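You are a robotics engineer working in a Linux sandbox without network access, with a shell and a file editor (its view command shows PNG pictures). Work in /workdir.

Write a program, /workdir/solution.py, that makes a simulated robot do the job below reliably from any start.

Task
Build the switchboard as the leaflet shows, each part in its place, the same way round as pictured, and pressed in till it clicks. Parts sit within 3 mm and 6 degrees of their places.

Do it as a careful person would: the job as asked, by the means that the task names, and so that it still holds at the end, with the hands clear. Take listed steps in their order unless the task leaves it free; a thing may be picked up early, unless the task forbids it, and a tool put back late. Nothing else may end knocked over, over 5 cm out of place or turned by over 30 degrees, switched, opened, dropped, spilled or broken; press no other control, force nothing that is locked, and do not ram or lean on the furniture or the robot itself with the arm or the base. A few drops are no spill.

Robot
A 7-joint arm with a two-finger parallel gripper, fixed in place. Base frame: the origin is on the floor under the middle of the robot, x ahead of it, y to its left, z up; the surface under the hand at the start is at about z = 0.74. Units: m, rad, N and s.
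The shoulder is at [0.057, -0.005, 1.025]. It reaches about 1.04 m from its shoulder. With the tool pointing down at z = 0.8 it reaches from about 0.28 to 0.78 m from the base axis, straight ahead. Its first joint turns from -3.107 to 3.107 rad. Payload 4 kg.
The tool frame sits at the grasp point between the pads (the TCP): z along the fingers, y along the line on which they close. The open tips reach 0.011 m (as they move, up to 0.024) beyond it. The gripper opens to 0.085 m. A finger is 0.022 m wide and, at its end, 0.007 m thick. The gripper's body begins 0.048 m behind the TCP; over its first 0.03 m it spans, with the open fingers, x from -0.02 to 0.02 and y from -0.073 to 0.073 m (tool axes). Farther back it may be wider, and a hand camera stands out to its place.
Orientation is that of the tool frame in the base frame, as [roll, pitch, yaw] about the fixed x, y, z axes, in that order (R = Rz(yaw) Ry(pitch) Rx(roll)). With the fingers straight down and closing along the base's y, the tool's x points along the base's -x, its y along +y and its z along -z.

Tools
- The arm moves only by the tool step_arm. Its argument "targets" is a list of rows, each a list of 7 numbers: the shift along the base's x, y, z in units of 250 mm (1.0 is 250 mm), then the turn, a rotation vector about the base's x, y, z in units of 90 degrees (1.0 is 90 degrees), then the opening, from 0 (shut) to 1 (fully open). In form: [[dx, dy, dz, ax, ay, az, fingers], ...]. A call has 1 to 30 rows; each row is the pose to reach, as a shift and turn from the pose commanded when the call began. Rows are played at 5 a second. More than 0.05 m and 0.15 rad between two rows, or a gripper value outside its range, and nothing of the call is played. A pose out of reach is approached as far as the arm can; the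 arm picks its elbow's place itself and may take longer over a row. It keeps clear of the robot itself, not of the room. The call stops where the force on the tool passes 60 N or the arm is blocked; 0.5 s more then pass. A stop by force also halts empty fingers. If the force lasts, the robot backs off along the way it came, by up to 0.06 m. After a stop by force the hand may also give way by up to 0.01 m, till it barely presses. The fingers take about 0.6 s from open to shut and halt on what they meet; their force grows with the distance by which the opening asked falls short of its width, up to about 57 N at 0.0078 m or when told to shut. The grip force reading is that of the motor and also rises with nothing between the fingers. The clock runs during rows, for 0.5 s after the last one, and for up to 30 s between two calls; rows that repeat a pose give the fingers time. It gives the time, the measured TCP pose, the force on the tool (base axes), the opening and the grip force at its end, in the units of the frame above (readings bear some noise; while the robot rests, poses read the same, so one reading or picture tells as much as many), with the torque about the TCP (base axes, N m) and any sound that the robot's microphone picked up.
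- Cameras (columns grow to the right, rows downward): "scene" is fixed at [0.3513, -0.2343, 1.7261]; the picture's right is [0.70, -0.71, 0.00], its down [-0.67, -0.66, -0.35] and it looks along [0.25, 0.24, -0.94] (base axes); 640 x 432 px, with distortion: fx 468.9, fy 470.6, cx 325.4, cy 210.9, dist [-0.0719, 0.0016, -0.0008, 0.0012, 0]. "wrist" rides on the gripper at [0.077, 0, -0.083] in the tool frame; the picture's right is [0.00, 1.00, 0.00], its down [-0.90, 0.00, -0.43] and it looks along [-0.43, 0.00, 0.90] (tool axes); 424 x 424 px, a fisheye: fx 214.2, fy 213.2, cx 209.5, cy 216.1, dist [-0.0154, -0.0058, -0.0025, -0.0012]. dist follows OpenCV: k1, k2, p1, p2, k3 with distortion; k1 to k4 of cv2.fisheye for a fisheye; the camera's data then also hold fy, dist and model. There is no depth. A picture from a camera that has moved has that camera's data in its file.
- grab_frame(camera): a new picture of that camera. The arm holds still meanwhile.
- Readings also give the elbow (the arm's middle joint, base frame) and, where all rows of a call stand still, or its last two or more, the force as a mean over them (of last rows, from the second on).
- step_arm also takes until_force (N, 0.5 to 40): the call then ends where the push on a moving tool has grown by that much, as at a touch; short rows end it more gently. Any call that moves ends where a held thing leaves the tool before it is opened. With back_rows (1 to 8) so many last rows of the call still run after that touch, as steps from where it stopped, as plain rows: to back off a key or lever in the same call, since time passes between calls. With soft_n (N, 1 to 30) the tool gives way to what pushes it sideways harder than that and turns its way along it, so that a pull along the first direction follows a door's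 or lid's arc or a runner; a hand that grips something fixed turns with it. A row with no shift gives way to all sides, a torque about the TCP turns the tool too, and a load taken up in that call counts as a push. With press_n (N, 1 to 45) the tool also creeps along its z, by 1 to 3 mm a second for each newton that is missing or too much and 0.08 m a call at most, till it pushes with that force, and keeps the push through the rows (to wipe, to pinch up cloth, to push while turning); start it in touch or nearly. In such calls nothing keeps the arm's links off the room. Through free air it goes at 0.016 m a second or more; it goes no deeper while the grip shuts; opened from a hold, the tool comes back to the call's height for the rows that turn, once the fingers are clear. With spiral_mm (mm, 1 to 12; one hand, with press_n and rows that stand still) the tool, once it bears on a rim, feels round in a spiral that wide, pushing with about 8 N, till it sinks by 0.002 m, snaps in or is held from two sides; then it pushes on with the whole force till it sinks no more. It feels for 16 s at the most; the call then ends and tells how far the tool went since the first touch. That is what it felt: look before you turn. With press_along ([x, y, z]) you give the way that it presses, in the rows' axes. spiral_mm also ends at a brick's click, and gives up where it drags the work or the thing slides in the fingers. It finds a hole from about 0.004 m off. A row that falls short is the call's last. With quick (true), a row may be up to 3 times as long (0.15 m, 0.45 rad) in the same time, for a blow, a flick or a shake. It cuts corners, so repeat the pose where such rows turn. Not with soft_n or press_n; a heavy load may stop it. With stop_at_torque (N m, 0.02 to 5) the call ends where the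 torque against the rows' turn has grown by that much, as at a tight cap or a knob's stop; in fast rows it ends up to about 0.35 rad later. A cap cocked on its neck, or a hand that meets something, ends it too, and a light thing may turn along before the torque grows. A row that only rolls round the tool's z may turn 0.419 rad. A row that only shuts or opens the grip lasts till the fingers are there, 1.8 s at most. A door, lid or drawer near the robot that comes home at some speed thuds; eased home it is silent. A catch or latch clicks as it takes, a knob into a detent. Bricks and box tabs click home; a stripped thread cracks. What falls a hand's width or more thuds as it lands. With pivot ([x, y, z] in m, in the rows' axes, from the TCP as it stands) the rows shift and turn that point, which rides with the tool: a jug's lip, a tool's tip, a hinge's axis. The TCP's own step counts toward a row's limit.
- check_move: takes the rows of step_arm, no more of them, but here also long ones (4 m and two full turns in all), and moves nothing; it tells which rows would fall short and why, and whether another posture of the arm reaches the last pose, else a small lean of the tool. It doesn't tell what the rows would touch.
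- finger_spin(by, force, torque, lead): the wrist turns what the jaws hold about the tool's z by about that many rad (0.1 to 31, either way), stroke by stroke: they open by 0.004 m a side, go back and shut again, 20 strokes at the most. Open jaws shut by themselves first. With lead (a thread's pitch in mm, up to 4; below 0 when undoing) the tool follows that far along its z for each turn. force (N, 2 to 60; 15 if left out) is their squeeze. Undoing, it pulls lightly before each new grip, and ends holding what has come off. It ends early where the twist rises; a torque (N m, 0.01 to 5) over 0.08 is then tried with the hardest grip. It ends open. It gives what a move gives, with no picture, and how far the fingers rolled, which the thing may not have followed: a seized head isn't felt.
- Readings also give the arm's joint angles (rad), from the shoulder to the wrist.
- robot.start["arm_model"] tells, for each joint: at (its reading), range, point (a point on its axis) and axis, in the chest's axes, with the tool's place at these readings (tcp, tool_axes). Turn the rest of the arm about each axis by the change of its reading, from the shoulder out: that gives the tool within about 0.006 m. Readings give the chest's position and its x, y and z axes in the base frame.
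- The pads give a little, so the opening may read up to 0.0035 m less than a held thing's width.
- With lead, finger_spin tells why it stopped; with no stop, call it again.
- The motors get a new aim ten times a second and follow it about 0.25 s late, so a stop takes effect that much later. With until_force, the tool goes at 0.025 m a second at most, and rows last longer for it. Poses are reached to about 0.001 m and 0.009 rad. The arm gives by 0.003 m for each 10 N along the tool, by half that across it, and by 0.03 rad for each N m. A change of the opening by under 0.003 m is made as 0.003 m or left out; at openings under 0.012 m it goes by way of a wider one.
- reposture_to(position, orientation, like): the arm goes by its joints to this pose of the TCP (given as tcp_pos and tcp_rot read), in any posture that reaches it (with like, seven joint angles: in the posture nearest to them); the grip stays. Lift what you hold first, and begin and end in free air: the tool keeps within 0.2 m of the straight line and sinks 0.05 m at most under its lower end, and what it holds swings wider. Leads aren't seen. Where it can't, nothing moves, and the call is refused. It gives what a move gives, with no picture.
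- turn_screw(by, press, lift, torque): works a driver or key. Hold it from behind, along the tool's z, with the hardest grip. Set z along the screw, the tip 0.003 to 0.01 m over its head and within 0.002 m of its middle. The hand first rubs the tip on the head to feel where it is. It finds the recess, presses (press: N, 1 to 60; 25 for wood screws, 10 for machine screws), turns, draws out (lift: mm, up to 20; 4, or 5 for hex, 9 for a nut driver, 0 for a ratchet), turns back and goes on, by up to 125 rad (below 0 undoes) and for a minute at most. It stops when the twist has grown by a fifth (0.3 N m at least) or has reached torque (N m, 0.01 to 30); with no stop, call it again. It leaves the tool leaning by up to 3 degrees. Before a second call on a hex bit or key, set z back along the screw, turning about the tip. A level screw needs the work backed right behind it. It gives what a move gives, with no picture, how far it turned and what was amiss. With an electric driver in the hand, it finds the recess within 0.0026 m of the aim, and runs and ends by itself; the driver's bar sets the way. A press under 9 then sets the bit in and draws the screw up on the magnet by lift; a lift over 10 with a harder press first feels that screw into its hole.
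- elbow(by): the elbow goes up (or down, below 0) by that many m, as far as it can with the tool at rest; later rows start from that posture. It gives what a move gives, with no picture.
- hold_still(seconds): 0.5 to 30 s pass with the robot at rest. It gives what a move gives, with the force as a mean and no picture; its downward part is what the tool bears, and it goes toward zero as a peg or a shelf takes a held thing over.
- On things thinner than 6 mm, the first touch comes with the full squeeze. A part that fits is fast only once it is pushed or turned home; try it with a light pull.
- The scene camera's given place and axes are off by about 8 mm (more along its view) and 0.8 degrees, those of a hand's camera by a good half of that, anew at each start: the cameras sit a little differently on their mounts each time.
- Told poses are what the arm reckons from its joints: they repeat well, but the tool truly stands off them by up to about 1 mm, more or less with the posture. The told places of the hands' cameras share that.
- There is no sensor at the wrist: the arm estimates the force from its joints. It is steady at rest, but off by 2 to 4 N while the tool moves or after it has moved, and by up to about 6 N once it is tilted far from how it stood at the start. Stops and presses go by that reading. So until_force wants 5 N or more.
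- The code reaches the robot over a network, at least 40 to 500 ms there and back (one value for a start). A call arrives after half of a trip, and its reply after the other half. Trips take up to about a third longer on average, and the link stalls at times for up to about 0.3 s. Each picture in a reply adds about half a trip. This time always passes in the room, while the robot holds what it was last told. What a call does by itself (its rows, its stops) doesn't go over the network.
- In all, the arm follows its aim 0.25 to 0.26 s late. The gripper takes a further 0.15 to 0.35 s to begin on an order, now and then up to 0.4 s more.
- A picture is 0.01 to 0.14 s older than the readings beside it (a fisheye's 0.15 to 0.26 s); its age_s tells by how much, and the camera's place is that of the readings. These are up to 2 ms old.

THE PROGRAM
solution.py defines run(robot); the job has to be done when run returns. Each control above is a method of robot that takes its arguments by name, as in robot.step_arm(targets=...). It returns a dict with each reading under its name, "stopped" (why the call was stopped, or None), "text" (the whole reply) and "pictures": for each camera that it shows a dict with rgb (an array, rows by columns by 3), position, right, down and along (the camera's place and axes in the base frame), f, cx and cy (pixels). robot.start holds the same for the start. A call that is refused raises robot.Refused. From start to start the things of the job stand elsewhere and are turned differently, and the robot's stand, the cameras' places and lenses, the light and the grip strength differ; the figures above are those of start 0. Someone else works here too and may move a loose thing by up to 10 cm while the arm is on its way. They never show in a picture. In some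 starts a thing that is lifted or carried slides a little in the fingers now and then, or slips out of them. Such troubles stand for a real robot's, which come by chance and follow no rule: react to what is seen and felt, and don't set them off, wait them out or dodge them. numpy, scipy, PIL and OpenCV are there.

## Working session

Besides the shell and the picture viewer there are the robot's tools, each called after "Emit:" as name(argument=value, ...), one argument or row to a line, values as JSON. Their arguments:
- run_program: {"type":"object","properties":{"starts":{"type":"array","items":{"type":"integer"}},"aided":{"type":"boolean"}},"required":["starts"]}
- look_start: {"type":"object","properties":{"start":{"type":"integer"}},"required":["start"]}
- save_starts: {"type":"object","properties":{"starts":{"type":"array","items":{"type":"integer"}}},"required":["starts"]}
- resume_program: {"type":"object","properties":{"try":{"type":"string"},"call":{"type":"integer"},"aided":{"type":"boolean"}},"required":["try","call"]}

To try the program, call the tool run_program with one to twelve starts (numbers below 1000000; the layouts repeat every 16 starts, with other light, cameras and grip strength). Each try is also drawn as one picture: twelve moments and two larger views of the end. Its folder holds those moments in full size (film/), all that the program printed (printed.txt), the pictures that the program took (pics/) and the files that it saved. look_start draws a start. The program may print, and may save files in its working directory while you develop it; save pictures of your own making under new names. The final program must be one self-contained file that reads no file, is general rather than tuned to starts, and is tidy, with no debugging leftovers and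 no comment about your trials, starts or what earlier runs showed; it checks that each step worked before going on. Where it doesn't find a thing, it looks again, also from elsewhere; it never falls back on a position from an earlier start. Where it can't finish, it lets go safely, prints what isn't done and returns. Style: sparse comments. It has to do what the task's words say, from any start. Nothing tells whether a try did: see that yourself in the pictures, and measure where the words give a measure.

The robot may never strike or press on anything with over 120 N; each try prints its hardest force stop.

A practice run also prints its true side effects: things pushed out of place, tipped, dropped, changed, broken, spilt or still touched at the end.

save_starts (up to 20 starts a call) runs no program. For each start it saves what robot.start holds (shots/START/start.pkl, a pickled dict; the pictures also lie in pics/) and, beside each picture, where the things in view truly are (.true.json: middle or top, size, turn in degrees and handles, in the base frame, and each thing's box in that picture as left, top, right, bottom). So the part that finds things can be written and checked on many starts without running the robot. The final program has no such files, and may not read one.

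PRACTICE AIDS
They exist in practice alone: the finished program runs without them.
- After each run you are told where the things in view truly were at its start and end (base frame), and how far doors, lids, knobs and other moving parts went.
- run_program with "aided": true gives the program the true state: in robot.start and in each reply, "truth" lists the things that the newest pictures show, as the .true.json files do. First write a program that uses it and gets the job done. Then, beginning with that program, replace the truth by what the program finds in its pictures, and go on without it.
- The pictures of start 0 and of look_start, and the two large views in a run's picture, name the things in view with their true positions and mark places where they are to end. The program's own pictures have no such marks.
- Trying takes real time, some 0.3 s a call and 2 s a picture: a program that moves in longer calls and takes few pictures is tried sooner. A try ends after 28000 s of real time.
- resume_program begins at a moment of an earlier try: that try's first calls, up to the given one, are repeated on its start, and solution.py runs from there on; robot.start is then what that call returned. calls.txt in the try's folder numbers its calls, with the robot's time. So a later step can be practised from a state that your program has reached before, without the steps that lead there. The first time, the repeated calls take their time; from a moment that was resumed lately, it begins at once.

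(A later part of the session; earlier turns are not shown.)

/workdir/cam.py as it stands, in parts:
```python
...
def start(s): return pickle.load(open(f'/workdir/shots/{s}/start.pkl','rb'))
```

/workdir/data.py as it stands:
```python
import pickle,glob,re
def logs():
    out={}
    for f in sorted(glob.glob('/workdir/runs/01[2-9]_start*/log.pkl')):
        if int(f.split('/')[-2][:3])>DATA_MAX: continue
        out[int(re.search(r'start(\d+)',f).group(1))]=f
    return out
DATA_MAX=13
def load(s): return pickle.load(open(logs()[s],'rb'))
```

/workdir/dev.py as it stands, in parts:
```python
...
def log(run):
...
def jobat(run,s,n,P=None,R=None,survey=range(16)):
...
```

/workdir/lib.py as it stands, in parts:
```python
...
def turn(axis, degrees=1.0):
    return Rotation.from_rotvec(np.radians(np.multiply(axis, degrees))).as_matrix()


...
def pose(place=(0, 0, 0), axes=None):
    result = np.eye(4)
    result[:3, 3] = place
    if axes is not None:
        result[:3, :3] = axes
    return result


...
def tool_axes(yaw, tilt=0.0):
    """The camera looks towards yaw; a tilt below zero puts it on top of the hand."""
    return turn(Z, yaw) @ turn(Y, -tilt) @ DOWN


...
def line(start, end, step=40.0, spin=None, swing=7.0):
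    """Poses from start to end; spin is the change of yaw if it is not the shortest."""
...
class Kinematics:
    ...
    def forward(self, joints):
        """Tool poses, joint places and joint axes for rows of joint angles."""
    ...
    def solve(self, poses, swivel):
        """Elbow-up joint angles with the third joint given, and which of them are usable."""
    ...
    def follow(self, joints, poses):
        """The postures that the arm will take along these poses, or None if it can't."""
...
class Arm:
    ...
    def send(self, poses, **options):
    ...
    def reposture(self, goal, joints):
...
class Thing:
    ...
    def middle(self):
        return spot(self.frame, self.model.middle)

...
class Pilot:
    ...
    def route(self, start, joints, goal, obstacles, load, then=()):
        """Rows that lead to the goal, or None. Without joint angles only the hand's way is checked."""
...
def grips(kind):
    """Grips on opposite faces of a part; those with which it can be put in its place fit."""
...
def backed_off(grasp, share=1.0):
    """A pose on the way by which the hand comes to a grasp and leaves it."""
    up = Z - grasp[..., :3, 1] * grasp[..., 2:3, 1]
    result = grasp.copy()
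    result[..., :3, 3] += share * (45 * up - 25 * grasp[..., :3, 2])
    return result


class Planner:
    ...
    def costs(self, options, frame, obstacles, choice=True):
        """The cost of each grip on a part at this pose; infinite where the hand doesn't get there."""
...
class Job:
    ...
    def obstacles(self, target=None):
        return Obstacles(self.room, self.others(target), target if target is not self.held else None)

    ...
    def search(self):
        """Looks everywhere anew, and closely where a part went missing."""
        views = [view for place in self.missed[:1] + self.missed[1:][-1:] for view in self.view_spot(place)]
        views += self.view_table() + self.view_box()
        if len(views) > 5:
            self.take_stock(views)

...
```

```bash
cd /workdir; cat > t_rt3.py <<'E'
from dev import *
P,R=log('039_start85'); n=max(i for i in P if P[i]['t']<961)
job=jobat('039_start85',5,n,P,R)
sw=[t for t in job.loose if t.kind=='switch' and t.middle[0]>800][0]
job.board+=[t for t in job.loose if abs(t.middle[0]-575)<60 and t.middle[1]>100]; job.loose=[t for t in job.loose if t not in job.board]; job.done=10
K=job.arm.kinematics; ob=job.obstacles(sw); opts=grips('switch'); c=job.planner.costs(opts,sw.frame,ob)
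g=[g for g,k in zip(opts,c) if abs(k-9.4)<0.06 and g.cost==3.25][0]
planned=sw.frame@g.tool; goal=backed_off(planned); job.arm.opening=g.opening
hub=pose((470,-26,1010),tool_axes(-172)); j,u=K.solve(hub[None],0.5); rows=job.pilot.route(hub,j[0],goal,ob,np.zeros((0,3)),[planned])
K.allowed=lambda j:True
for step in 45,20,10,4:
    fine=[r for a,b in zip([hub]+rows,rows) for r in line(a,b,step)]
    Q=K.follow(j[0],fine); pts=K.forward(Q)[1]
    i=np.argmin([np.linalg.norm(r[:3,3]-[789.7,-278.5,891.5]) for r in fine])
    print(step,fine[i][:3,3].round(),Q[i],pts[i,3].round(),'min j6',Q[:,5].min().round(2))
E
python t_rt3.py
python - <<'E'
import re,glob,numpy as np
q=[]
for f in glob.glob('/workdir/runs/03*/trace.txt'):
    for l in open(f):
        m=re.search(r' q (\[.*?\])',l)
        if m: q.append((eval(m.group(1)),f,l))
a=np.array([x[0] for x in q]); print(len(a),np.percentile(a[:,5],[0,0.1,0.5,1,2,5,50]))
for x in q:
    if x[0][5]<0.35 and 'travel' in x[2]: print(x[1][14:26],x[2][:170].strip())
E
```

```text
45 [ 789. -279.  898.] [-0.47  0.85 -0.01  1.51 -2.09  0.28  2.3 ] [ 339. -149. 1302.] min j6 0.2
20 [ 789. -279.  898.] [-0.45  0.85  0.02  1.51 -2.07  0.3   2.26] [ 342. -143. 1302.] min j6 0.21
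10 [ 789. -279.  889.] [-0.42  0.87  0.08  1.52 -2.1   0.34  2.27] [ 351. -136. 1297.] min j6 0.22
4 [ 789. -279.  891.] [-0.41  0.86  0.09  1.52 -2.08  0.34  2.25] [ 351. -134. 1298.] min j6 0.22
11043 [-1.7 -1.6  0.2  0.3  0.4  0.5  1. ]
039_start86/ 387.1  travel  [422.5,138.9,840.1 y90 l0,50]    -> None tcp [422.9,138.8,840.4 y90 l0,50] F [1.0, 0.0, -0.0] w 22.1 clicks 0 q [1.4, 1.3, 1.3, 1.6, 2.7, -1.3, 1.4]  (1.1
039_start86/ 405.1  travel  [422.0,102.0,853.0 y180 l0,0]  -> None tcp [421.7,101.7,852.9 y180 l0,0] F [0.0, 2.0, -2.0] w 58.2 clicks 0 q [1.1, 1.3, 1.9, 2.1, 1.9, -1.7, -2.2]  (0.2s
039_start86/ 416.8  travel  [611.7,134.1,855.7 y-90 l-0,0]    -> None tcp [612.0,133.9,855.1 y-90 l0,0] F [-2.0, 1.0, -0.0] w 44.5 clicks 0 q [0.8, 1.3, 1.6, 1.3, 1.9, -1.6, -1.0]  (
039_start86/ 428.7  travel  [611.7,134.2,853.1 y-90 l0,0]  -> None tcp [611.7,134.0,853.3 y-89 l0,0] F [-0.0, 0.0, -0.0] w 0.0 clicks 0 q [0.8, 1.2, 1.5, 1.4, 1.9, -1.6, -1.0]  (0.0s
032_start71/ 575.9  travel  [709.2,-210.0,867.5 y157 l0,35]  -> None tcp [709.2,-210.3,867.6 y157 l0,35] F [-1.0, 0.0, 0.0] w 84.5 clicks 0 q [0.0, 0.8, 0.5, 1.6, -1.0, 0.3, 0.7]  (0
032_start71/ 1460.7  travel  [707.0,-368.7,867.5 y152 l-0,35]  -> None tcp [706.9,-368.7,866.9 y152 l-0,35] F [-1.0, 1.0, -0.0] w 8.0 clicks 0 q [-0.5, 0.8, 0.0, 1.4, -0.1, 0.3, 0.2]
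032_start71/ 1464.8  travel  [690.8,-270.1,867.5 y152 l-0,35]  -> None tcp [690.6,-269.8,868.4 y152 l0,35] F [-2.0, -0.0, -0.0] w 84.5 clicks 0 q [-0.3, 0.7, 0.1, 1.6, -0.1, 0.2, 0.0]
032_start64/ 1080.8  travel  [492.5,121.9,875.3 y-157 l0,19]  -> None tcp [492.2,122.1,875.4 y-157 l-0,19] F [-2.0, -0.0, 1.0] w 8.1 clicks 0 q [0.2, 0.4, -0.1, 2.1, -0.1, 0.3, 0.2]
032_start64/ 1087.7  travel  [430.0,269.2,875.3 y-157 l0,19]  -> None tcp [430.4,269.3,875.2 y-157 l0,19] F [0.0, -1.0, -1.0] w 84.8 clicks 0 q [0.8, 0.4, 0.2, 2.1, 0.1, 0.3, -0.3]  (
039_start80/ 1121.8  travel  [471.8,43.5,877.2 y-165 l-0,17]  -> None tcp [471.6,43.6,877.8 y-165 l0,18] F [0.0, -0.0, -2.0] w 8.0 clicks 0 q [-0.1, 0.3, -0.2, 2.2, 0.0, 0.3, 0.2]  (0
039_start83/ 551.7  travel  [706.4,-338.3,867.7 y160 l-0,38]  -> None tcp [706.1,-338.7,867.8 y160 l0,38] F [-0.0, 0.0, 0.0] w 41.3 clicks 0 q [-0.6, 0.8, -0.1, 1.5, -0.2, 0.2, 0.4]
039_start83/ 556.0  travel  [789.8,-283.2,867.7 y160 l-0,38]  -> None tcp [790.2,-282.4,867.3 y160 l-0,38] F [-1.0, 0.0, 1.0] w 84.3 clicks 0 q [-0.3, 0.9, 0.1, 1.2, -0.2, 0.3, 0.2]
039_start83/ 558.6  travel  [760.3,-187.7,867.7 y160 l-0,38]  -> None tcp [760.3,-188.0,868.1 y160 l-0,38] F [-1.0, -0.0, 1.0] w 84.3 clicks 0 q [-0.1, 0.8, 0.2, 1.5, -0.3, 0.2, 0.1]
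036_start77/ 913.6  travel  [811.5,-317.4,825.6 y-170 l-0,55]  -> None tcp [811.1,-316.9,825.7 y-170 l-0,55] F [0.0, 2.0, -0.0] w 32.8 clicks 0 q [-0.9, 1.2, -0.6, 1.1, -0.7, 0.3, 1.
030_start36/ 1005.4  travel  [922.0,-321.8,834.7 y-172 l4,70]  -> None tcp [921.7,-321.4,835.2 y-172 l4,70] F [4.0, -2.0, -2.0] w 0.0 clicks 0 q [-0.8, 1.5, -1.0, 0.8, -0.5, 0.2, 1.8]
030_start36/ 1016.8  travel  [770.1,-351.1,866.3 y161 l0,40]  -> None tcp [769.9,-351.0,866.0 y161 l-0,40] F [3.0, -0.0, 0.0] w 0.0 clicks 0 q [-0.5, 0.9, -0.1, 1.2, -0.2, 0.3, 0.4]
030_start36/ 1022.2  travel  [822.3,-199.8,866.3 y161 l0,40]  -> None tcp [822.6,-199.6,866.8 y161 l-0,40] F [2.0, -1.0, -0.0] w 84.5 clicks 0 q [-0.1, 0.9, 0.2, 1.3, -0.2, 0.3, 0.1]
030_start36/ 1096.5  travel  [926.5,-319.5,841.6 y-171 l6,60]  -> None tcp [926.7,-319.5,841.5 y-171 l6,60] F [4.0, -1.0, -1.0] w 0.0 clicks 0 q [-0.7, 1.4, -0.5, 0.7, -0.7, 0.3, 1.5]
030_start36/ 1277.6  travel  [770.1,-351.1,866.3 y161 l0,40]  -> None tcp [770.3,-351.7,866.4 y161 l0,40] F [2.0, -1.0, -1.0] w 58.5 clicks 0 q [-0.5, 0.9, 0.0, 1.2, -0.5, 0.3, 0.5]
030_start36/ 1282.7  travel  [822.3,-199.8,866.3 y161 l0,40]  -> None tcp [822.6,-199.3,866.4 y161 l-0,40] F [2.0, 0.0, -0.0] w 84.5 clicks 0 q [-0.1, 0.9, 0.3, 1.3, -0.5, 0.3, 0.2]
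031_start58/ 802.4  travel  [693.4,-267.5,832.4 y173 l0,36]  -> None tcp [692.7,-267.6,831.9 y173 l-0,36] F [2.0, -1.0, 1.0] w 58.9 clicks 0 q [-0.5, 0.8, -0.0, 1.6, -1.0, 0.3, 1.3]
039_start84/ 1009.3  travel  [553.7,-108.4,872.8 y177 l-0,23]  -> None tcp [553.6,-108.3,873.1 y177 l0,23] F [2.0, -0.0, 3.0] w 8.0 clicks 0 q [-0.4, 0.5, -0.2, 2.0, 0.0, 0.3, 0.2]  (
039_start84/ 1015.6  travel  [561.9,51.4,872.8 y177 l-0,23]  -> None tcp [562.4,51.6,872.6 y177 l0,23] F [0.0, -2.0, 2.0] w 84.8 clicks 0 q [0.2, 0.5, 0.1, 2.0, 0.1, 0.3, -0.3]  (0.0s
036_start76/ 440.9  travel  [719.5,119.9,867.5 y-164 l0,34]  -> None tcp [719.8,119.9,867.6 y-164 l0,34] F [-1.0, 0.0, 1.0] w 58.3 clicks 0 q [0.0, 0.7, -0.2, 1.6, 0.2, 0.2, -0.1]  (
036_start76/ 444.5  travel  [755.5,213.2,867.5 y-164 l0,34]  -> None tcp [755.2,213.7,866.9 y-164 l0,34] F [-0.0, -1.0, 2.0] w 84.4 clicks 0 q [0.3, 0.8, -0.1, 1.4, 0.2, 0.3, -0.2]
036_start76/ 927.3  travel  [561.8,-52.4,872.7 y-177 l-0,23]  -> None tcp [561.3,-52.7,872.8 y-177 l0,23] F [-1.0, -0.0, 2.0] w 37.6 clicks 0 q [0.0, 0.5, 0.2, 2.0, -0.6, 0.3, 0.7]
036_start76/ 933.4  travel  [553.8,107.4,872.7 y-177 l-0,23]  -> None tcp [553.6,107.3,872.8 y-177 l-0,23] F [-1.0, -2.0, 1.0] w 84.4 clicks 0 q [0.6, 0.5, 0.5, 2.0, -0.5, 0.3, 0.2]
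036_start74/ 988.2  travel  [692.7,-266.7,832.4 y174 l-0,36]  -> None tcp [692.1,-267.1,832.3 y175 l0,36] F [0.0, 1.0, 0.0] w 58.0 clicks 0 q [-0.5, 0.8, -0.0, 1.6, -1.0, 0.3, 1.3]
032_start66/ 978.0  travel  [779.5,-208.5,832.3 y-8 l-5,-40]  -> None tcp [778.9,-207.9,831.9 y-8 l-5,-40] F [0.0, -2.0, 3.0] w 47.6 clicks 0 q [-0.6, 1.0, -0.5, 1.4, 1.4, 0.3, 2.1]
036_start79/ 1227.8  travel  [493.7,124.3,875.5 y-157 l-0,20]  -> None tcp [493.7,124.2,876.7 y-157 l-0,20] F [-0.0, 1.0, 0.0] w 8.1 clicks 0 q [0.2, 0.4, -0.0, 2.1, -0.1, 0.3, 0.3]
036_start79/ 1235.3  travel  [430.7,271.3,875.5 y-157 l-0,20]  -> None tcp [430.0,270.9,875.2 y-157 l-0,19] F [1.0, 0.0, 0.0] w 85.2 clicks 0 q [0.9, 0.4, 0.2, 2.1, -0.0, 0.3, -0.3]
039_start81/ 354.0  travel  [684.6,134.1,868.5 y-162 l-0,32]  -> None tcp [685.4,134.5,868.7 y-162 l0,32] F [-5.0, 3.0, -0.0] w 58.0 clicks 0 q [0.1, 0.7, -0.1, 1.7, 0.1, 0.2, 0.1]
031_start61/ 155.1  travel  [647.3,-228.5,832.4 y169 l-0,36]  -> None tcp [647.0,-228.4,832.2 y169 l0,36] F [1.0, 1.0, -1.0] w 58.5 clicks 0 q [-0.2, 0.7, 0.3, 1.8, -1.7, 0.3, 1.8]
031_start61/ 986.1  travel  [811.6,-318.8,825.6 y-170 l-0,55]  -> None tcp [811.5,-318.6,824.7 y-170 l0,55] F [0.0, 1.0, -2.0] w 32.7 clicks 0 q [-0.9, 1.3, -0.7, 1.1, -0.4, 0.3, 1.4
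```

```bash
cd /workdir; awk '$1>360 && $1<440' runs/039_start86/trace.txt | cut -c1-230 | head -40; cp solution.py sol_debug_039.py
cat lib.py > solution.py; cat >> solution.py <<'E'

import pickle
def run(robot):
    arm=Arm(robot); K=arm.kinematics; rng=np.random.default_rng(int(abs(robot.start['tcp_pos'][0])*1e5)); L=[]
    for ep in range(14):
        hub=pose((470,100,1010),tool_axes(180+rng.uniform(-30,30)))
        try:
            arm.reposture(hub,K.solve(hub[None],rng.choice([0,0.5,-0.5,0.25]))[0][0])
            goal=pose((rng.uniform(500,680),rng.uniform(-20,250),rng.uniform(940,990)),tool_axes(180+rng.uniform(-15,35),-rng.uniform(40,68))@turn(X,rng.uniform(-8,8)))
            rows=line(hub,goal,25,swing=5); rows=rows+rows[-2::-1]
            n=(1,1,3,len(rows)//2+1)[ep%4]
            for i in range(0,len(rows),n):
                q=arm.joints; a=arm.aim; arm.send(rows[i:i+n]); L.append(dict(ep=ep,q0=q,a=a,rows=rows[i:i+n],q1=arm.joints,tcp=arm.tcp,st=arm.stopped))
                if arm.stopped: print(ep,arm.stopped[:80]); break
        except Trouble as e: print(ep,e)
    pickle.dump((L,robot.start['arm_model'],robot.start['chest position'],robot.start['chest axes']),open('ik.pkl','wb')); print(len(L))
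E
python -m py_compile solution.py; sed -n 1,106p src/a_geometry.py | grep -n "def line" -A16
```

```text
 366.7  travel  [439.2,159.2,845.9 y34 l-0,-31]  -> None tcp [438.6,159.6,845.6 y34 l0,-31] F [-1.0, 2.0, 1.0] w 35.2 clicks 0 q [-0.6, 1.3, -1.7, 2.4, 1.8, 1.3, 1.8]  (3.2s)
 366.7  refit <switch [465.0, 176.6, 761.5] up[0.0, -0.99, 0.16] yaw 124 m 0.00>   -> True <switch [466.9, 177.3, 761.5] up[0.0, -0.99, 0.16] yaw 124 m 0.77> pic 44 TRUE d [-2.9, -1.3, -0.5] yaw 124.0 tilt 80 lead 0.15 (0.1s)
 370.7  feel  [451.7,167.1,779.4 y34 l-0,-31] -> True tcp [450.9,166.7,782.2 y34 l0,-31] F [-1.0, 0.0, 0.0] w 35.2 clicks 0 q [-0.5, 1.5, -1.5, 2.4, 2.1, 1.4, 1.8] stopped in row 2: the force on the tool changed by as much a (0.0s
 370.7  refit <switch [466.9, 177.3, 761.5] up[0.0, -0.99, 0.16] yaw 124 m 0.00>   -> True <switch [466.0, 177.6, 761.5] up[0.0, -0.99, 0.16] yaw 126 m 0.81> pic 45 TRUE d [-2.0, -1.6, -0.5] yaw 124.0 tilt 80 lead 0.15 (0.0s)
 372.3  fingers  0 -> None tcp [451.7,166.8,782.4 y34 l0,-31] F [-0.0, 1.0, -2.0] w 22.1 clicks 0 q [-0.5, 1.5, -1.5, 2.4, 2.1, 1.3, 1.8]  (0.0s)
 373.7 lay  [422.0,102.0,740.0 y180 l0,0] 35.7
 376.8   lift_elbow  -> None tcp [440.8,159.3,848.6 y34 l-0,-31] F [-0.0, 2.0, 0.0] w 22.1 clicks 0 q [-0.4, 0.6, -0.9, 2.4, 2.2, 0.3, 1.3]  (0.0s)
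 381.9   rise_to  470 69.43903827679878 1010   -> None tcp [470.1,69.5,1010.6 y34 l-0,0] F [-0.0, 1.0, -2.0] w 22.1 clicks 0 q [0.6, 0.3, 0.6, 1.6, 3.0, -1.2, 0.6]  (0.5s)
 381.9   reposture  [470.0,69.4,1010.0 y80 l0,0]  -> None tcp [470.1,69.5,1010.6 y34 l-0,0] F [-0.0, 1.0, -2.0] w 22.1 clicks 0 q [0.6, 0.3, 0.6, 1.6, 3.0, -1.2, 0.6]  (0.0s)
 387.1  travel  [422.5,138.9,840.1 y90 l0,50]    -> None tcp [422.9,138.8,840.4 y90 l0,50] F [1.0, 0.0, -0.0] w 22.1 clicks 0 q [1.4, 1.3, 1.3, 1.6, 2.7, -1.3, 1.4]  (1.1s)
 390.2  feel  [422.2,119.7,778.0 y90 l0,50] -> False tcp [422.2,119.9,778.3 y90 l0,50] F [1.0, 1.0, 0.0] w 22.1 clicks 0 q [1.4, 1.4, 1.2, 1.7, 2.7, -1.2, 1.4]  (0.0s)
 391.6  fingers  35.7 -> None tcp [422.2,119.9,778.3 y90 l0,50] F [1.0, 1.0, -1.0] w 35.5 clicks 0 q [1.4, 1.4, 1.2, 1.7, 2.7, -1.2, 1.4]  (0.0s)
 393.0 choose  switch [611.7,134.2,765.2 y-90 l-0,-0] -> <switch [422.0, 102.0, 757.5] up[0.0, 0.0, 1.0] yaw 180 m 0.82> <grip y w44.3 o58.3 c0.0> [611.7,134.2,765.2 y-90 l-0,-0] True  (0.3s)
 393.0 pick  <switch [422.0, 102.0, 757.5] up[0.0, 0.0, 1.0] yaw 180 m 0.82> <grip y w44.3 o58.3 c0.0>
 394.9  fingers  58.3 -> None tcp [422.7,139.4,839.1 y90 l1,50] F [0.0, 1.0, -2.0] w 58.2 clicks 0 q [1.4, 1.3, 1.3, 1.6, 2.7, -1.3, 1.4]  (0.0s)
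 394.9   lift_elbow  -> None tcp [422.7,139.4,839.1 y90 l1,50] F [0.0, 1.0, -2.0] w 58.2 clicks 0 q [1.4, 1.3, 1.3, 1.6, 2.7, -1.3, 1.4]  (0.0s)
 405.1  travel  [422.0,102.0,853.0 y180 l0,0]  -> None tcp [421.7,101.7,852.9 y180 l0,0] F [0.0, 2.0, -2.0] w 58.2 clicks 0 q [1.1, 1.3, 1.9, 2.1, 1.9, -1.7, -2.2]  (0.2s)
 405.1  refit <switch [422.0, 102.0, 757.5] up[0.0, 0.0, 1.0] yaw 180 m 0.00>   -> True <switch [421.1, 102.5, 757.5] up[0.0, 0.0, 1.0] yaw -179 m 0.79> pic 46 TRUE d [0.9, -0.5, 0.5] yaw -180.0 tilt 0 lead 0.15 (0.1s)
 408.9  feel  [421.1,102.5,783.0 y-179 l0,0] -> False tcp [420.8,102.6,783.0 y-179 l0,0] F [-1.0, 0.0, 0.0] w 58.2 clicks 0 q [1.1, 1.4, 1.7, 2.1, 1.8, -1.6, -2.1]  (0.0s)
 408.9  refit <switch [421.1, 102.5, 757.5] up[0.0, 0.0, 1.0] yaw -179 m 0.00>   -> True <switch [420.2, 102.4, 757.5] up[0.0, 0.0, 1.0] yaw -179 m 0.54> pic 47 TRUE d [1.8, -0.4, 0.5] yaw -180.0 tilt 0 lead 0.15 (0.1s)
 411.2  fingers  0 -> None tcp [420.9,102.9,783.5 y-179 l-0,0] F [-1.0, 0.0, 0.0] w 44.5 clicks 0 q [1.1, 1.4, 1.7, 2.1, 1.8, -1.6, -2.1]  (0.0s)
 412.6 insert  [611.7,134.2,765.2 y-90 l-0,-0] <grip y w44.3 o58.3 c0.0>
 412.6   lift_elbow  -> None tcp [421.1,102.4,853.6 y-179 l-0,0] F [-1.0, 1.0, -3.0] w 44.5 clicks 0 q [1.1, 1.3, 1.9, 2.1, 1.9, -1.7, -2.1]  (0.0s)
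 416.8  travel  [611.7,134.1,855.7 y-90 l-0,0]    -> None tcp [612.0,133.9,855.1 y-90 l0,0] F [-2.0, 1.0, -0.0] w 44.5 clicks 0 q [0.8, 1.3, 1.6, 1.3, 1.9, -1.6, -1.0]  (0.0s)
 416.8   refit_held <switch [612.0, 134.0, 829.1] up[0.0, 0.0, 1.0] yaw -90 m 0.82>  [612.0,133.9,855.1 y-90 l0,0] -> True <switch [611.8, 133.8, 830.3] up[0.0, 0.0, 1.0] yaw -90 m 0.71> pic 48 TRUE d [0.2, 0.2, -1.3] yaw -90.0 ti
 416.8  aim  [611.7,134.2,765.2 y-90 l-0,-0] -> [611.7,134.2,765.2 y-90 l-0,-0] [611.9,134.3,807.5 y-90 l-0,0] hand <switch [611.8, 133.8, 830.3] up[0.0, 0.0, 1.0] yaw -90 m 0.71> tcp [612.0,133.9,855.1 y-90 l0,0] (0.2s)
 420.1  feel  [611.9,134.3,807.5 y-90 l-0,0] -> True tcp [610.8,134.3,825.5 y-90 l0,0] F [-1.0, 2.0, -3.0] w 44.5 clicks 0 q [0.8, 1.3, 1.5, 1.4, 1.9, -1.6, -1.0] stopped in row 1: the force on the tool changed by as much a (0.0s)
 422.1  push  18 -> None tcp [610.9,133.1,812.7 y-90 l0,1] F [-2.0, 0.0, 15.0] w 44.5 clicks 0 q [0.8, 1.3, 1.5, 1.4, 1.8, -1.6, -1.0]  (0.0s)
 424.3  fingers  50.8 -> None tcp [609.4,132.7,811.7 y-89 l-0,1] F [0.0, 0.0, 0.0] w 50.9 clicks 0 q [0.8, 1.3, 1.5, 1.4, 1.8, -1.6, -1.0]  (0.0s)
 425.5 press  <switch [611.7, 134.2, 782.7] up[-0.0, -0.0, 1.0] yaw -90 m 0.00>
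 427.1  fingers  0 -> None tcp [609.3,132.8,842.2 y-89 l-0,1] F [0.0, 3.0, -2.0] w 0.0 clicks 0 q [0.8, 1.2, 1.5, 1.4, 1.9, -1.6, -1.0]  (0.0s)
 427.1   lift_elbow  -> None tcp [609.3,132.8,842.2 y-89 l-0,1] F [0.0, 3.0, -2.0] w 0.0 clicks 0 q [0.8, 1.2, 1.5, 1.4, 1.9, -1.6, -1.0]  (0.0s)
 428.7  travel  [611.7,134.2,853.1 y-90 l0,0]  -> None tcp [611.7,134.0,853.3 y-89 l0,0] F [-0.0, 0.0, -0.0] w 0.0 clicks 0 q [0.8, 1.2, 1.5, 1.4, 1.9, -1.6, -1.0]  (0.0s)
 431.4  feel  [611.7,134.2,822.1 y-90 l0,0] -> True tcp [612.2,133.8,828.1 y-90 l0,-0] F [0.0, 3.0, 2.0] w 0.0 clicks 0 q [0.8, 1.3, 1.5, 1.4, 1.9, -1.6, -1.0] stopped in row 1: the force on the tool changed by as much a (0.0s)
 433.6   ## heard: snap
 433.6  push  17  -> None tcp [612.0,132.8,822.4 y-90 l0,1] F [-2.0, 1.0, 14.0] w 0.0 clicks 1 q [0.8, 1.3, 1.5, 1.4, 1.9, -1.6, -1.0]  (0.0s)
 435.8 fasten 
 435.8 choose  switch [611.8,111.7,765.2 y-90 l-0,-0] -> <switch [735.2, 72.3, 750.6] up[1.0, 0.0, 0.07] yaw 68 m 0.83> <grip y w44.3 o58.3 c0.0> [434.3,89.7,749.3 y-45 l10,0] False  (2.4s)
 435.8 pick  <switch [735.2, 72.3, 750.6] up[1.0, 0.0, 0.07] yaw 68 m 0.83> <grip y w44.3 o58.3 c0.0>
 439.8  fingers  58.3 -> None tcp [610.3,132.8,863.7 y-90 l-0,1] F [0.0, 2.0, -1.0] w 58.2 clicks 0 q [0.8, 1.2, 1.5, 1.4, 1.9, -1.6, -1.0]  (0.0s)
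86:def line(start, end, step=40.0, spin=None, swing=7.0):
87-    """Poses from start to end; spin is the change of yaw if it is not the shortest."""
88-    (yaw, lean), (last_yaw, last_lean) = yaw_and_lean(start), yaw_and_lean(end)
89-    spin = wrap(last_yaw - yaw) if spin is None else spin
90-    shift = end[:3, 3] - start[:3, 3]
91-    angle = np.hypot(spin, np.linalg.norm(last_lean - lean))
92-    count = int(np.ceil(max(np.linalg.norm(shift) / step, angle / swing, 1e-3)))
93-    return [pose(start[:3, 3] + shift * s, turn(Z, yaw + spin * s) @ turn(lean + (last_lean - lean) * s) @ DOWN)
94-            for s in np.arange(1, count + 1) / count]
95-
96-
97-def grid(*axes):
98-    return np.stack(np.meshgrid(*axes, indexing='ij'), -1)
99-
100-
101-def corners(low, high):
102-    return np.array(list(product(*zip(low, high))), float)
```

Emit:
run_program(
  starts=[5,21],
)

```text
start 5: the program ran to its end; ended at 264 s after 222 calls; force stops 0; side effects: none; picture: runs/041_start5/film.png
truly, at the start (base frame, m): module frame middle [0.47, -0.011, 0.753], turned 179.0 degrees; light switch module middle [0.718, 0.291, 0.751], turned 119.0 degrees; light switch module middle [0.716, 0.21, 0.751], turned -38.0 degrees; light switch module middle [0.708, -0.006, 0.757], turned -98.0 degrees; light switch module middle [0.818, -0.284, 0.751], turned 170.0 degrees; fan dimmer module middle [0.71, -0.155, 0.761], turned 48.0 degrees; pilot lamp module middle [0.73, 0.138, 0.751], turned -62.0 degrees; fuse module middle [0.797, -0.192, 0.751], turned -39.0 degrees; bell push module middle [0.741, -0.065, 0.757], turned -92.0 degrees; light switch module middle [0.743, -0.272, 0.757], turned -100.0 degrees; socket module middle [0.71,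 0.062, 0.756], turned -95.0 degrees; dimmer knob middle [0.711, -0.325, 0.747], turned 175.0 degrees; cover plate middle [0.55, -0.247, 0.752], turned 173.0 degrees; inlet elbow middle [0.517, 0.382, 0.77], turned -90.0 degrees; filter housing middle [0.51, 0.459, 0.79], turned 90.0 degrees; fitting stand middle [0.585, 0.373, 0.752], turned -90.0 degrees
truly, at the end (base frame, m): module frame middle [0.47, -0.011, 0.753], turned 179.0 degrees; light switch module middle [0.718, 0.291, 0.751], turned 119.0 degrees; light switch module middle [0.716, 0.21, 0.751], turned -38.0 degrees; light switch module middle [0.708, -0.006, 0.757], turned -98.0 degrees; light switch module middle [0.818, -0.284, 0.751], turned 170.0 degrees; fan dimmer module middle [0.71, -0.155, 0.761], turned 48.0 degrees; pilot lamp module middle [0.73, 0.138, 0.751], turned -62.0 degrees; fuse module middle [0.797, -0.192, 0.751], turned -39.0 degrees; bell push module middle [0.741, -0.065, 0.757], turned -92.0 degrees; light switch module middle [0.743, -0.272, 0.757], turned -100.0 degrees; socket module middle [0.71, 0.062, 0.756], turned -95.0 degrees; dimmer knob middle [0.711, -0.325, 0.747], turned 175.0 degrees; cover plate middle [0.55, -0.247, 0.752], turned 173.0 degrees; plate rest middle [0.551, -0.027, 0.745], turned -102.0 degrees; inlet elbow middle [0.517, 0.382, 0.77], turned -90.0 degrees; filter spout middle [0.623, 0.373, 0.828], turned -90.0 degrees
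208

start 21: the program ran to its end; ended at 317 s after 222 calls; force stops 0; side effects: none; picture: runs/041_start21/film.png
truly, at the start (base frame, m): module frame middle [0.47, -0.011, 0.753], turned 179.0 degrees; light switch module middle [0.718, 0.291, 0.751], turned 119.0 degrees; light switch module middle [0.716, 0.21, 0.751], turned -38.0 degrees; light switch module middle [0.708, -0.006, 0.757], turned -98.0 degrees; light switch module middle [0.818, -0.284, 0.751], turned 170.0 degrees; fan dimmer module middle [0.71, -0.155, 0.761], turned 48.0 degrees; pilot lamp module middle [0.73, 0.138, 0.751], turned -62.0 degrees; fuse module middle [0.797, -0.192, 0.751], turned -39.0 degrees; bell push module middle [0.741, -0.065, 0.757], turned -92.0 degrees; light switch module middle [0.743, -0.272, 0.757], turned -100.0 degrees; socket module middle [0.71, 0.062, 0.756], turned -95.0 degrees; dimmer knob middle [0.711, -0.325, 0.747], turned 175.0 degrees; cover plate middle [0.55, -0.247, 0.752], turned 173.0 degrees; plate rest middle [0.551, -0.027, 0.745], turned -102.0 degrees; inlet elbow middle [0.517, 0.382, 0.77], turned -90.0 degrees; plate rest middle [0.572, -0.22, 0.745], turned -90.0 degrees
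truly, at the end (base frame, m): module frame middle [0.47, -0.011, 0.753], turned 179.0 degrees; light switch module middle [0.718, 0.291, 0.751], turned 119.0 degrees; light switch module middle [0.716, 0.21, 0.751], turned -38.0 degrees; light switch module middle [0.708, -0.006, 0.757], turned -98.0 degrees; light switch module middle [0.818, -0.284, 0.751], turned 170.0 degrees; fan dimmer module middle [0.71, -0.155, 0.761], turned 48.0 degrees; pilot lamp module middle [0.73, 0.138, 0.751], turned -62.0 degrees; fuse module middle [0.797, -0.192, 0.751], turned -39.0 degrees; bell push module middle [0.741, -0.065, 0.757], turned -92.0 degrees; light switch module middle [0.743, -0.272, 0.757], turned -100.0 degrees; socket module middle [0.71, 0.062, 0.756], turned -95.0 degrees; dimmer knob middle [0.711, -0.325, 0.747], turned 175.0 degrees; cover plate middle [0.55, -0.247, 0.752], turned 173.0 degrees; plate rest middle [0.551, -0.027, 0.745], turned -102.0 degrees; inlet elbow middle [0.517, 0.382, 0.77], turned -90.0 degrees; filter spout middle [0.623, 0.373, 0.828], turned -90.0 degrees
208
```

```bash
cd /workdir; awk '$1>439 && $1<475' runs/039_start86/trace.txt | cut -c1-230 | head -20; python - <<'E'
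import re,glob,numpy as np
n=0
for f in sorted(glob.glob('/workdir/runs/03*/trace.txt')):
    for l in open(f):
        m=re.search(r'reposture  \[(\S+) y(\S+) .*tcp \[(\S+) y(\S+) ',l)
        if m:
            n+=1
            if abs((float(m.group(2))-float(m.group(4))+180)%360-180)>3: print(f[14:26],l.strip()[:200])
print(n)
E
```

```text
 439.8  fingers  58.3 -> None tcp [610.3,132.8,863.7 y-90 l-0,1] F [0.0, 2.0, -1.0] w 58.2 clicks 0 q [0.8, 1.2, 1.5, 1.4, 1.9, -1.6, -1.0]  (0.0s)
 439.8   lift_elbow  -> None tcp [610.3,132.8,863.7 y-90 l-0,1] F [0.0, 2.0, -1.0] w 58.2 clicks 0 q [0.8, 1.2, 1.5, 1.4, 1.9, -1.6, -1.0]  (0.0s)
 442.8   rise_to  470 33.64382138024833 1010   -> None tcp [469.1,33.4,1009.6 y-90 l-0,0] F [-1.0, -0.0, -0.0] w 58.2 clicks 0 q [1.0, 0.8, 1.8, 1.7, 2.3, -1.6, -0.8]  (0.0s)
 454.7   reposture  [470.0,33.6,1010.0 y67 l0,0]  -> None tcp [470.3,33.5,1009.8 y67 l0,-0] F [-0.0, -0.0, -0.0] w 58.2 clicks 0 q [0.1, 0.3, 0.0, 1.6, -0.0, 1.2, -2.0]  (0.0s)
 458.2  travel  [733.3,67.3,838.2 y68 l0,4]  -> None tcp [733.7,67.4,838.2 y68 l0,4] F [-1.0, 1.0, -1.0] w 58.2 clicks 0 q [0.1, 1.1, 0.1, 0.6, -0.0, 1.4, -2.1]  (0.1s)
 458.2  refit <switch [735.2, 72.3, 750.6] up[1.0, 0.0, 0.07] yaw 68 m 0.00>   -> True <switch [735.9, 72.1, 750.6] up[1.0, 0.0, 0.07] yaw 69 m 0.84> pic 49 TRUE d [-1.9, -1.1, 0.4] yaw 68.0 tilt 85 lead 0.15 (0.1s)
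 462.0  feel  [733.2,65.3,768.2 y69 l0,4] -> False tcp [733.0,65.4,768.2 y69 l0,4] F [-0.0, 0.0, -1.0] w 58.2 clicks 0 q [0.1, 1.2, 0.1, 0.7, -0.0, 1.3, -2.1]  (0.0s)
 462.0  refit <switch [735.9, 72.1, 750.6] up[1.0, 0.0, 0.07] yaw 69 m 0.00>   -> True <switch [735.7, 73.1, 750.6] up[1.0, 0.0, 0.07] yaw 69 m 0.82> pic 50 TRUE d [-1.7, -2.1, 0.4] yaw 68.0 tilt 85 lead 0.15 (0.1s)
 464.4  fingers  0 -> None tcp [733.1,65.4,768.4 y69 l0,4] F [-1.0, 1.0, -1.0] w 44.5 clicks 0 q [0.1, 1.2, 0.1, 0.7, -0.0, 1.3, -2.1]  (0.0s)
 465.8 lay  [434.3,89.7,749.3 y-45 l10,0] 58.3
039_start86/ 381.9   reposture  [470.0,69.4,1010.0 y80 l0,0]  -> None tcp [470.1,69.5,1010.6 y34 l-0,0] F [-0.0, 1.0, -2.0] w 22.1 clicks 0 q [0.6, 0.3, 0.6, 1.6, 3.0, -1.2, 0.6]  (0.0s)
104
```

```bash
cd /workdir; cp sol_debug_039.py solution.py; cat > t_ik.py <<'E'
from lib import *
import pickle
np.set_printoptions(precision=2,suppress=True,linewidth=200)
D=[]
for r in '041_start5','041_start21':
    L,am,cp,ca=pickle.load(open(f'runs/{r}/ik.pkl','rb')); K=Kinematics({'arm_model':am,'chest position':cp,'chest axes':ca}); K.allowed=lambda j:True
    D+=[(K,l) for l in L]
if __name__=='__main__':
    print(K.limit.T)
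    for K,l in D[:208]:
        Q=K.follow(l['q0'],l['rows'])
        if l['ep'] in (0,1,4,5,3,7,11) :
            print(l['ep'],len(l['rows']),l['q1'],None if Q is None else l['q1']-Q[-1])
E
python t_ik.py | head -130
```

```text
[[-3.05 -2.2  -3.05  0.03 -3.05 -2.04 -3.05]
 [ 3.05  2.2   3.05  2.53  3.05  2.04  3.05]]
0 1 [ 0.24  0.28  0.02  1.66 -0.    1.12 -0.06] [ 0.  0. -0. -0.  0.  0. -0.]
0 1 [ 0.23  0.26  0.03  1.71 -0.01  1.01 -0.06] [-0. -0.  0.  0.  0. -0.  0.]
0 1 [ 0.22  0.24  0.03  1.75 -0.01  0.91 -0.07] [-0.    0.   -0.   -0.01 -0.    0.01 -0.  ]
0 1 [ 0.21  0.23  0.04  1.81  0.    0.79 -0.08] [-0.    0.   -0.   -0.   -0.    0.01  0.  ]
0 1 [ 0.21  0.22  0.05  1.87  0.01  0.65 -0.1 ] [-0. -0. -0.  0. -0. -0.  0.]
0 1 [ 0.22  0.22  0.06  1.92  0.03  0.52 -0.13] [ 0.    0.    0.   -0.    0.    0.   -0.01]
0 1 [ 0.22  0.22  0.07  1.98  0.04  0.38 -0.16] [-0.01 -0.   -0.01  0.   -0.01 -0.    0.01]
0 1 [ 0.27  0.23  0.13  2.03  0.1   0.24 -0.24] [ 0.01  0.    0.01 -0.    0.01  0.   -0.01]
0 1 [ 0.32  0.26  0.2   2.08  0.14  0.09 -0.28] [-0.02 -0.   -0.02  0.   -0.01 -0.    0.02]
0 1 [ 0.43  0.29  0.33  2.13  0.15 -0.06 -0.33] [-0.02 -0.   -0.02 -0.   -0.01  0.    0.01]
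0 1 [ 0.52  0.35  0.44  2.17  0.09 -0.22 -0.31] [-0.    0.   -0.01  0.   -0.02 -0.    0.02]
0 1 [ 0.54  0.4   0.48  2.2   0.04 -0.38 -0.31] [-0.   -0.   -0.01 -0.   -0.01  0.    0.01]
0 1 [ 0.57  0.48  0.53  2.22  0.02 -0.53 -0.33] [ 0.01  0.    0.02 -0.    0.02 -0.   -0.02]
0 1 [ 0.58  0.56  0.54  2.24 -0.04 -0.68 -0.34] [-0.  0. -0.  0. -0. -0.  0.]
0 1 [ 0.57  0.48  0.53  2.23  0.   -0.54 -0.33] [ 0.    0.    0.    0.   -0.01 -0.01  0.  ]
0 1 [ 0.56  0.41  0.5   2.2   0.06 -0.39 -0.33] [-0.    0.   -0.    0.   -0.   -0.01  0.  ]
0 1 [ 0.52  0.35  0.45  2.17  0.12 -0.22 -0.34] [-0.  0. -0.  0.  0. -0.  0.]
0 1 [ 0.47  0.29  0.38  2.13  0.17 -0.07 -0.36] [ 0.02 -0.    0.02  0.   -0.01 -0.    0.01]
0 1 [ 0.34  0.26  0.21  2.08  0.2   0.09 -0.34] [ 0.01  0.    0.01  0.   -0.01 -0.01  0.01]
0 1 [ 0.24  0.23  0.09  2.03  0.15  0.24 -0.29] [ 0.03 -0.    0.03  0.   -0.01 -0.    0.01]
0 1 [ 0.18  0.22  0.02  1.98  0.1   0.38 -0.21] [ 0.01 -0.    0.01  0.   -0.   -0.01  0.  ]
0 1 [ 0.16  0.22 -0.01  1.92  0.07  0.52 -0.17] [ 0.01 -0.    0.    0.    0.01  0.   -0.  ]
0 1 [ 0.15  0.22 -0.03  1.87  0.05  0.65 -0.14] [ 0.01 -0.    0.    0.    0.01 -0.   -0.01]
0 1 [ 0.15  0.23 -0.04  1.81  0.04  0.78 -0.12] [ 0. -0.  0.  0.  0. -0. -0.]
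0 1 [ 0.15  0.24 -0.05  1.76  0.02  0.89 -0.1 ] [ 0. -0. -0.  0. -0. -0. -0.]
0 1 [ 0.16  0.26 -0.06  1.71  0.02  1.01 -0.08] [-0. -0. -0.  0. -0. -0.  0.]
0 1 [ 0.17  0.28 -0.07  1.66  0.02  1.12 -0.08] [-0.  0. -0. -0. -0.  0.  0.]
1 1 [ 0.42  0.3   0.22  1.64 -0.04  1.15 -0.24] [-0.  0. -0. -0.  0.  0.  0.]
1 1 [ 0.44  0.29  0.21  1.67 -0.02  1.07 -0.22] [-0.    0.   -0.   -0.01 -0.    0.01  0.  ]
1 1 [ 0.45  0.28  0.2   1.71  0.01  0.99 -0.2 ] [ 0.    0.   -0.   -0.    0.    0.01 -0.  ]
1 1 [ 0.45  0.27  0.19  1.75  0.02  0.89 -0.17] [ 0. -0. -0. -0.  0.  0. -0.]
1 1 [ 0.44  0.27  0.18  1.78  0.03  0.8  -0.13] [-0.    0.   -0.   -0.   -0.    0.01  0.  ]
1 1 [ 0.44  0.27  0.17  1.82  0.04  0.69 -0.09] [-0. -0. -0. -0.  0.  0.  0.]
1 1 [ 0.41  0.27  0.15  1.87  0.03  0.58 -0.03] [-0. -0. -0.  0. -0.  0.  0.]
1 1 [0.39 0.28 0.12 1.91 0.02 0.47 0.04] [ 0.   -0.    0.    0.    0.01  0.   -0.01]
1 1 [ 0.32  0.29  0.06  1.94 -0.04  0.36  0.14] [-0.01 -0.   -0.01  0.   -0.    0.    0.01]
1 1 [ 0.22  0.31 -0.04  1.97 -0.09  0.25  0.26] [-0.01 -0.   -0.01 -0.    0.   -0.    0.  ]
1 1 [ 0.09  0.34 -0.17  2.   -0.13  0.15  0.37] [ 0.01  0.    0.01 -0.    0.02  0.01 -0.02]
1 1 [-0.09  0.39 -0.37  2.02 -0.13  0.04  0.47] [-0.01 -0.   -0.   -0.01  0.02  0.01 -0.02]
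1 1 [ 0.08  0.34 -0.18  2.   -0.15  0.13  0.39] [-0.01 -0.   -0.01  0.    0.01 -0.01 -0.01]
1 1 [ 0.23  0.3  -0.02  1.98 -0.12  0.24  0.28] [-0.02 -0.   -0.02  0.    0.01 -0.01 -0.01]
1 1 [ 0.34  0.29  0.09  1.94 -0.06  0.36  0.17] [-0.02 -0.   -0.02  0.    0.   -0.   -0.  ]
1 1 [ 0.41  0.28  0.15  1.91 -0.01  0.47  0.06] [-0.01 -0.   -0.01  0.    0.   -0.   -0.  ]
1 1 [ 0.44  0.27  0.18  1.87  0.01  0.58 -0.01] [-0.   -0.01 -0.    0.01  0.   -0.    0.  ]
1 1 [ 0.47  0.27  0.2   1.83  0.03  0.69 -0.08] [ 0.   -0.    0.   -0.    0.01  0.   -0.01]
1 1 [ 0.5   0.27  0.26  1.79 -0.01  0.78 -0.1 ] [ 0.03 -0.    0.04  0.   -0.02 -0.01  0.02]
1 1 [ 0.51  0.27  0.27  1.75 -0.01  0.89 -0.14] [-0. -0. -0.  0. -0. -0. -0.]
1 1 [ 0.5   0.28  0.27  1.71 -0.03  0.99 -0.17] [-0.   -0.   -0.   -0.   -0.    0.01  0.  ]
1 1 [ 0.49  0.29  0.28  1.68 -0.04  1.06 -0.2 ] [ 0. -0. -0.  0.  0. -0. -0.]
1 1 [ 0.47  0.3   0.29  1.65 -0.07  1.15 -0.22] [-0. -0. -0.  0. -0. -0.  0.]
3 14 [-1.05  0.69 -1.08  2.17  0.23 -0.26  0.55] [ 0.   -0.01  0.01 -0.    0.03  0.01 -0.03]
3 13 [-0.07  0.3  -0.4   1.65  0.15  1.14 -0.34] [-0.02 -0.   -0.03  0.    0.01 -0.   -0.01]
4 1 [ 0.41  0.3   0.24  1.65 -0.04  1.13 -0.31] [-0.    0.   -0.   -0.    0.    0.01 -0.01]
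4 1 [ 0.4   0.29  0.24  1.69 -0.02  1.02 -0.3 ] [-0.    0.   -0.   -0.    0.    0.01 -0.  ]
4 1 [ 0.39  0.29  0.25  1.74  0.01  0.89 -0.29] [-0.   -0.   -0.   -0.   -0.    0.    0.01]
4 1 [ 0.39  0.3   0.26  1.78  0.03  0.78 -0.28] [-0.    0.   -0.   -0.01 -0.    0.01  0.  ]
4 1 [ 0.38  0.3   0.27  1.83  0.06  0.64 -0.28] [-0.  0. -0. -0.  0.  0. -0.]
4 1 [ 0.37  0.32  0.28  1.87  0.08  0.51 -0.28] [-0.   -0.   -0.   -0.01 -0.    0.01  0.  ]
4 1 [ 0.37  0.34  0.3   1.92  0.1   0.36 -0.28] [ 0.01 -0.    0.   -0.    0.    0.01 -0.01]
4 1 [ 0.34  0.37  0.3   1.96  0.11  0.2  -0.26] [-0.01 -0.   -0.01  0.   -0.    0.    0.01]
4 1 [ 0.32  0.41  0.3   1.99  0.12  0.05 -0.26] [-0.01 -0.   -0.01 -0.01 -0.    0.01  0.01]
4 1 [ 0.29  0.46  0.31  2.02  0.13 -0.11 -0.25] [-0.01 -0.   -0.01 -0.    0.    0.01  0.  ]
4 1 [ 0.34  0.41  0.33  2.    0.11  0.04 -0.26] [ 0.01 -0.    0.01  0.   -0.   -0.   -0.  ]
4 1 [ 0.36  0.37  0.32  1.96  0.1   0.2  -0.27] [ 0.01  0.    0.01  0.    0.    0.   -0.  ]
4 1 [ 0.37  0.34  0.3   1.92  0.09  0.36 -0.27] [ 0. -0.  0.  0. -0.  0.  0.]
4 1 [ 0.38  0.31  0.29  1.88  0.08  0.49 -0.28] [ 0.   -0.01  0.    0.01  0.01 -0.01 -0.  ]
4 1 [ 0.39  0.3   0.28  1.84  0.06  0.63 -0.29] [ 0.   -0.    0.    0.01  0.   -0.01 -0.01]
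4 1 [ 0.39  0.29  0.26  1.79  0.03  0.76 -0.28] [-0.   -0.01 -0.    0.   -0.   -0.    0.  ]
4 1 [ 0.4   0.29  0.25  1.74  0.02  0.89 -0.29] [ 0.   -0.   -0.    0.    0.01 -0.   -0.  ]
4 1 [ 0.41  0.29  0.24  1.7  -0.01  1.01 -0.31] [ 0.   -0.   -0.    0.    0.01 -0.   -0.01]
4 1 [ 0.4   0.29  0.23  1.66 -0.04  1.11 -0.31] [ 0.   -0.   -0.    0.01  0.   -0.01 -0.  ]
5 1 [ 0.59  0.28  0.47  1.69 -0.15  1.13  0.19] [-0.    0.   -0.   -0.   -0.    0.01 -0.  ]
5 1 [ 0.59  0.24  0.46  1.77 -0.16  1.    0.21] [-0. -0. -0. -0.  0.  0.  0.]
5 1 [ 0.59  0.2   0.45  1.84 -0.17  0.88  0.24] [ 0.   -0.   -0.   -0.    0.01  0.   -0.  ]
5 1 [ 0.57  0.17  0.44  1.92 -0.21  0.75  0.28] [-0. -0. -0. -0.  0.  0.  0.]
5 1 [ 0.55  0.15  0.42  2.   -0.27  0.62  0.36] [-0.01 -0.   -0.01  0.   -0.01 -0.    0.01]
5 1 [ 0.51  0.14  0.39  2.07 -0.36  0.5   0.46] [ 0.   -0.   -0.   -0.    0.01  0.   -0.01]
5 1 [ 0.43  0.14  0.32  2.14 -0.54  0.37  0.66] [-0.   -0.   -0.   -0.    0.01  0.01 -0.01]
5 1 [ 0.2   0.14  0.07  2.2  -0.84  0.24  0.99] [-0.07  0.   -0.08 -0.    0.05 -0.01 -0.05]
5 1 [-0.15  0.18 -0.29  2.26 -1.58  0.15  1.77] None
5 1 [-0.02  0.21 -0.12  2.33 -2.24  0.29  2.45] None
5 1 [-0.34  0.2  -0.5   2.26 -1.69  0.1   1.88] None
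5 1 [-0.8   0.34 -1.15  2.18 -2.2  -0.25  2.41] None
5 1 [-0.84  0.39 -1.26  2.11 -2.32 -0.43  2.51] [ 0.01 -0.02  0.02  0.   -0.03  0.02  0.03]
5 1 [-0.83  0.42 -1.31  2.04 -2.39 -0.59  2.55] [-0.01 -0.   -0.    0.01  0.    0.01 -0.  ]
5 1 [-0.79  0.45 -1.33  1.96 -2.44 -0.74  2.59] [-0. -0. -0.  0. -0.  0. -0.]
5 1 [-0.74  0.48 -1.32  1.88 -2.48 -0.88  2.6 ] [ 0.  0.  0.  0.  0.  0. -0.]
5 1 [-0.69  0.5  -1.31  1.81 -2.52 -1.02  2.62] [-0.  0. -0. -0. -0. -0. -0.]
5 1 [-0.63  0.52 -1.28  1.74 -2.54 -1.13  2.62] [-0. -0. -0.  0.  0.  0. -0.]
5 1 [-0.57  0.56 -1.25  1.66 -2.56 -1.26  2.63] [-0.  0. -0. -0.  0. -0. -0.]
7 14 [-0.11  0.16 -0.4   2.53  2.48  0.58 -2.67] [-0.56 -0.04 -0.72 -0.09 -0.46 -0.11  0.41]
7 13 [-0.14  0.37 -0.56  1.58  0.22  1.27 -0.95] [-0.11  0.07 -0.17 -0.07  0.04  0.1  -0.07]
11 13 [ 0.72  0.45  0.8   2.19  0.31 -0.32 -0.56] [-0.06 -0.03 -0.08 -0.   -0.11  0.02  0.13]
11 12 [-0.21  0.34 -0.56  1.64  0.19  1.15  0.05] [ 0.09 -0.03  0.13  0.   -0.06 -0.01  0.05]
```

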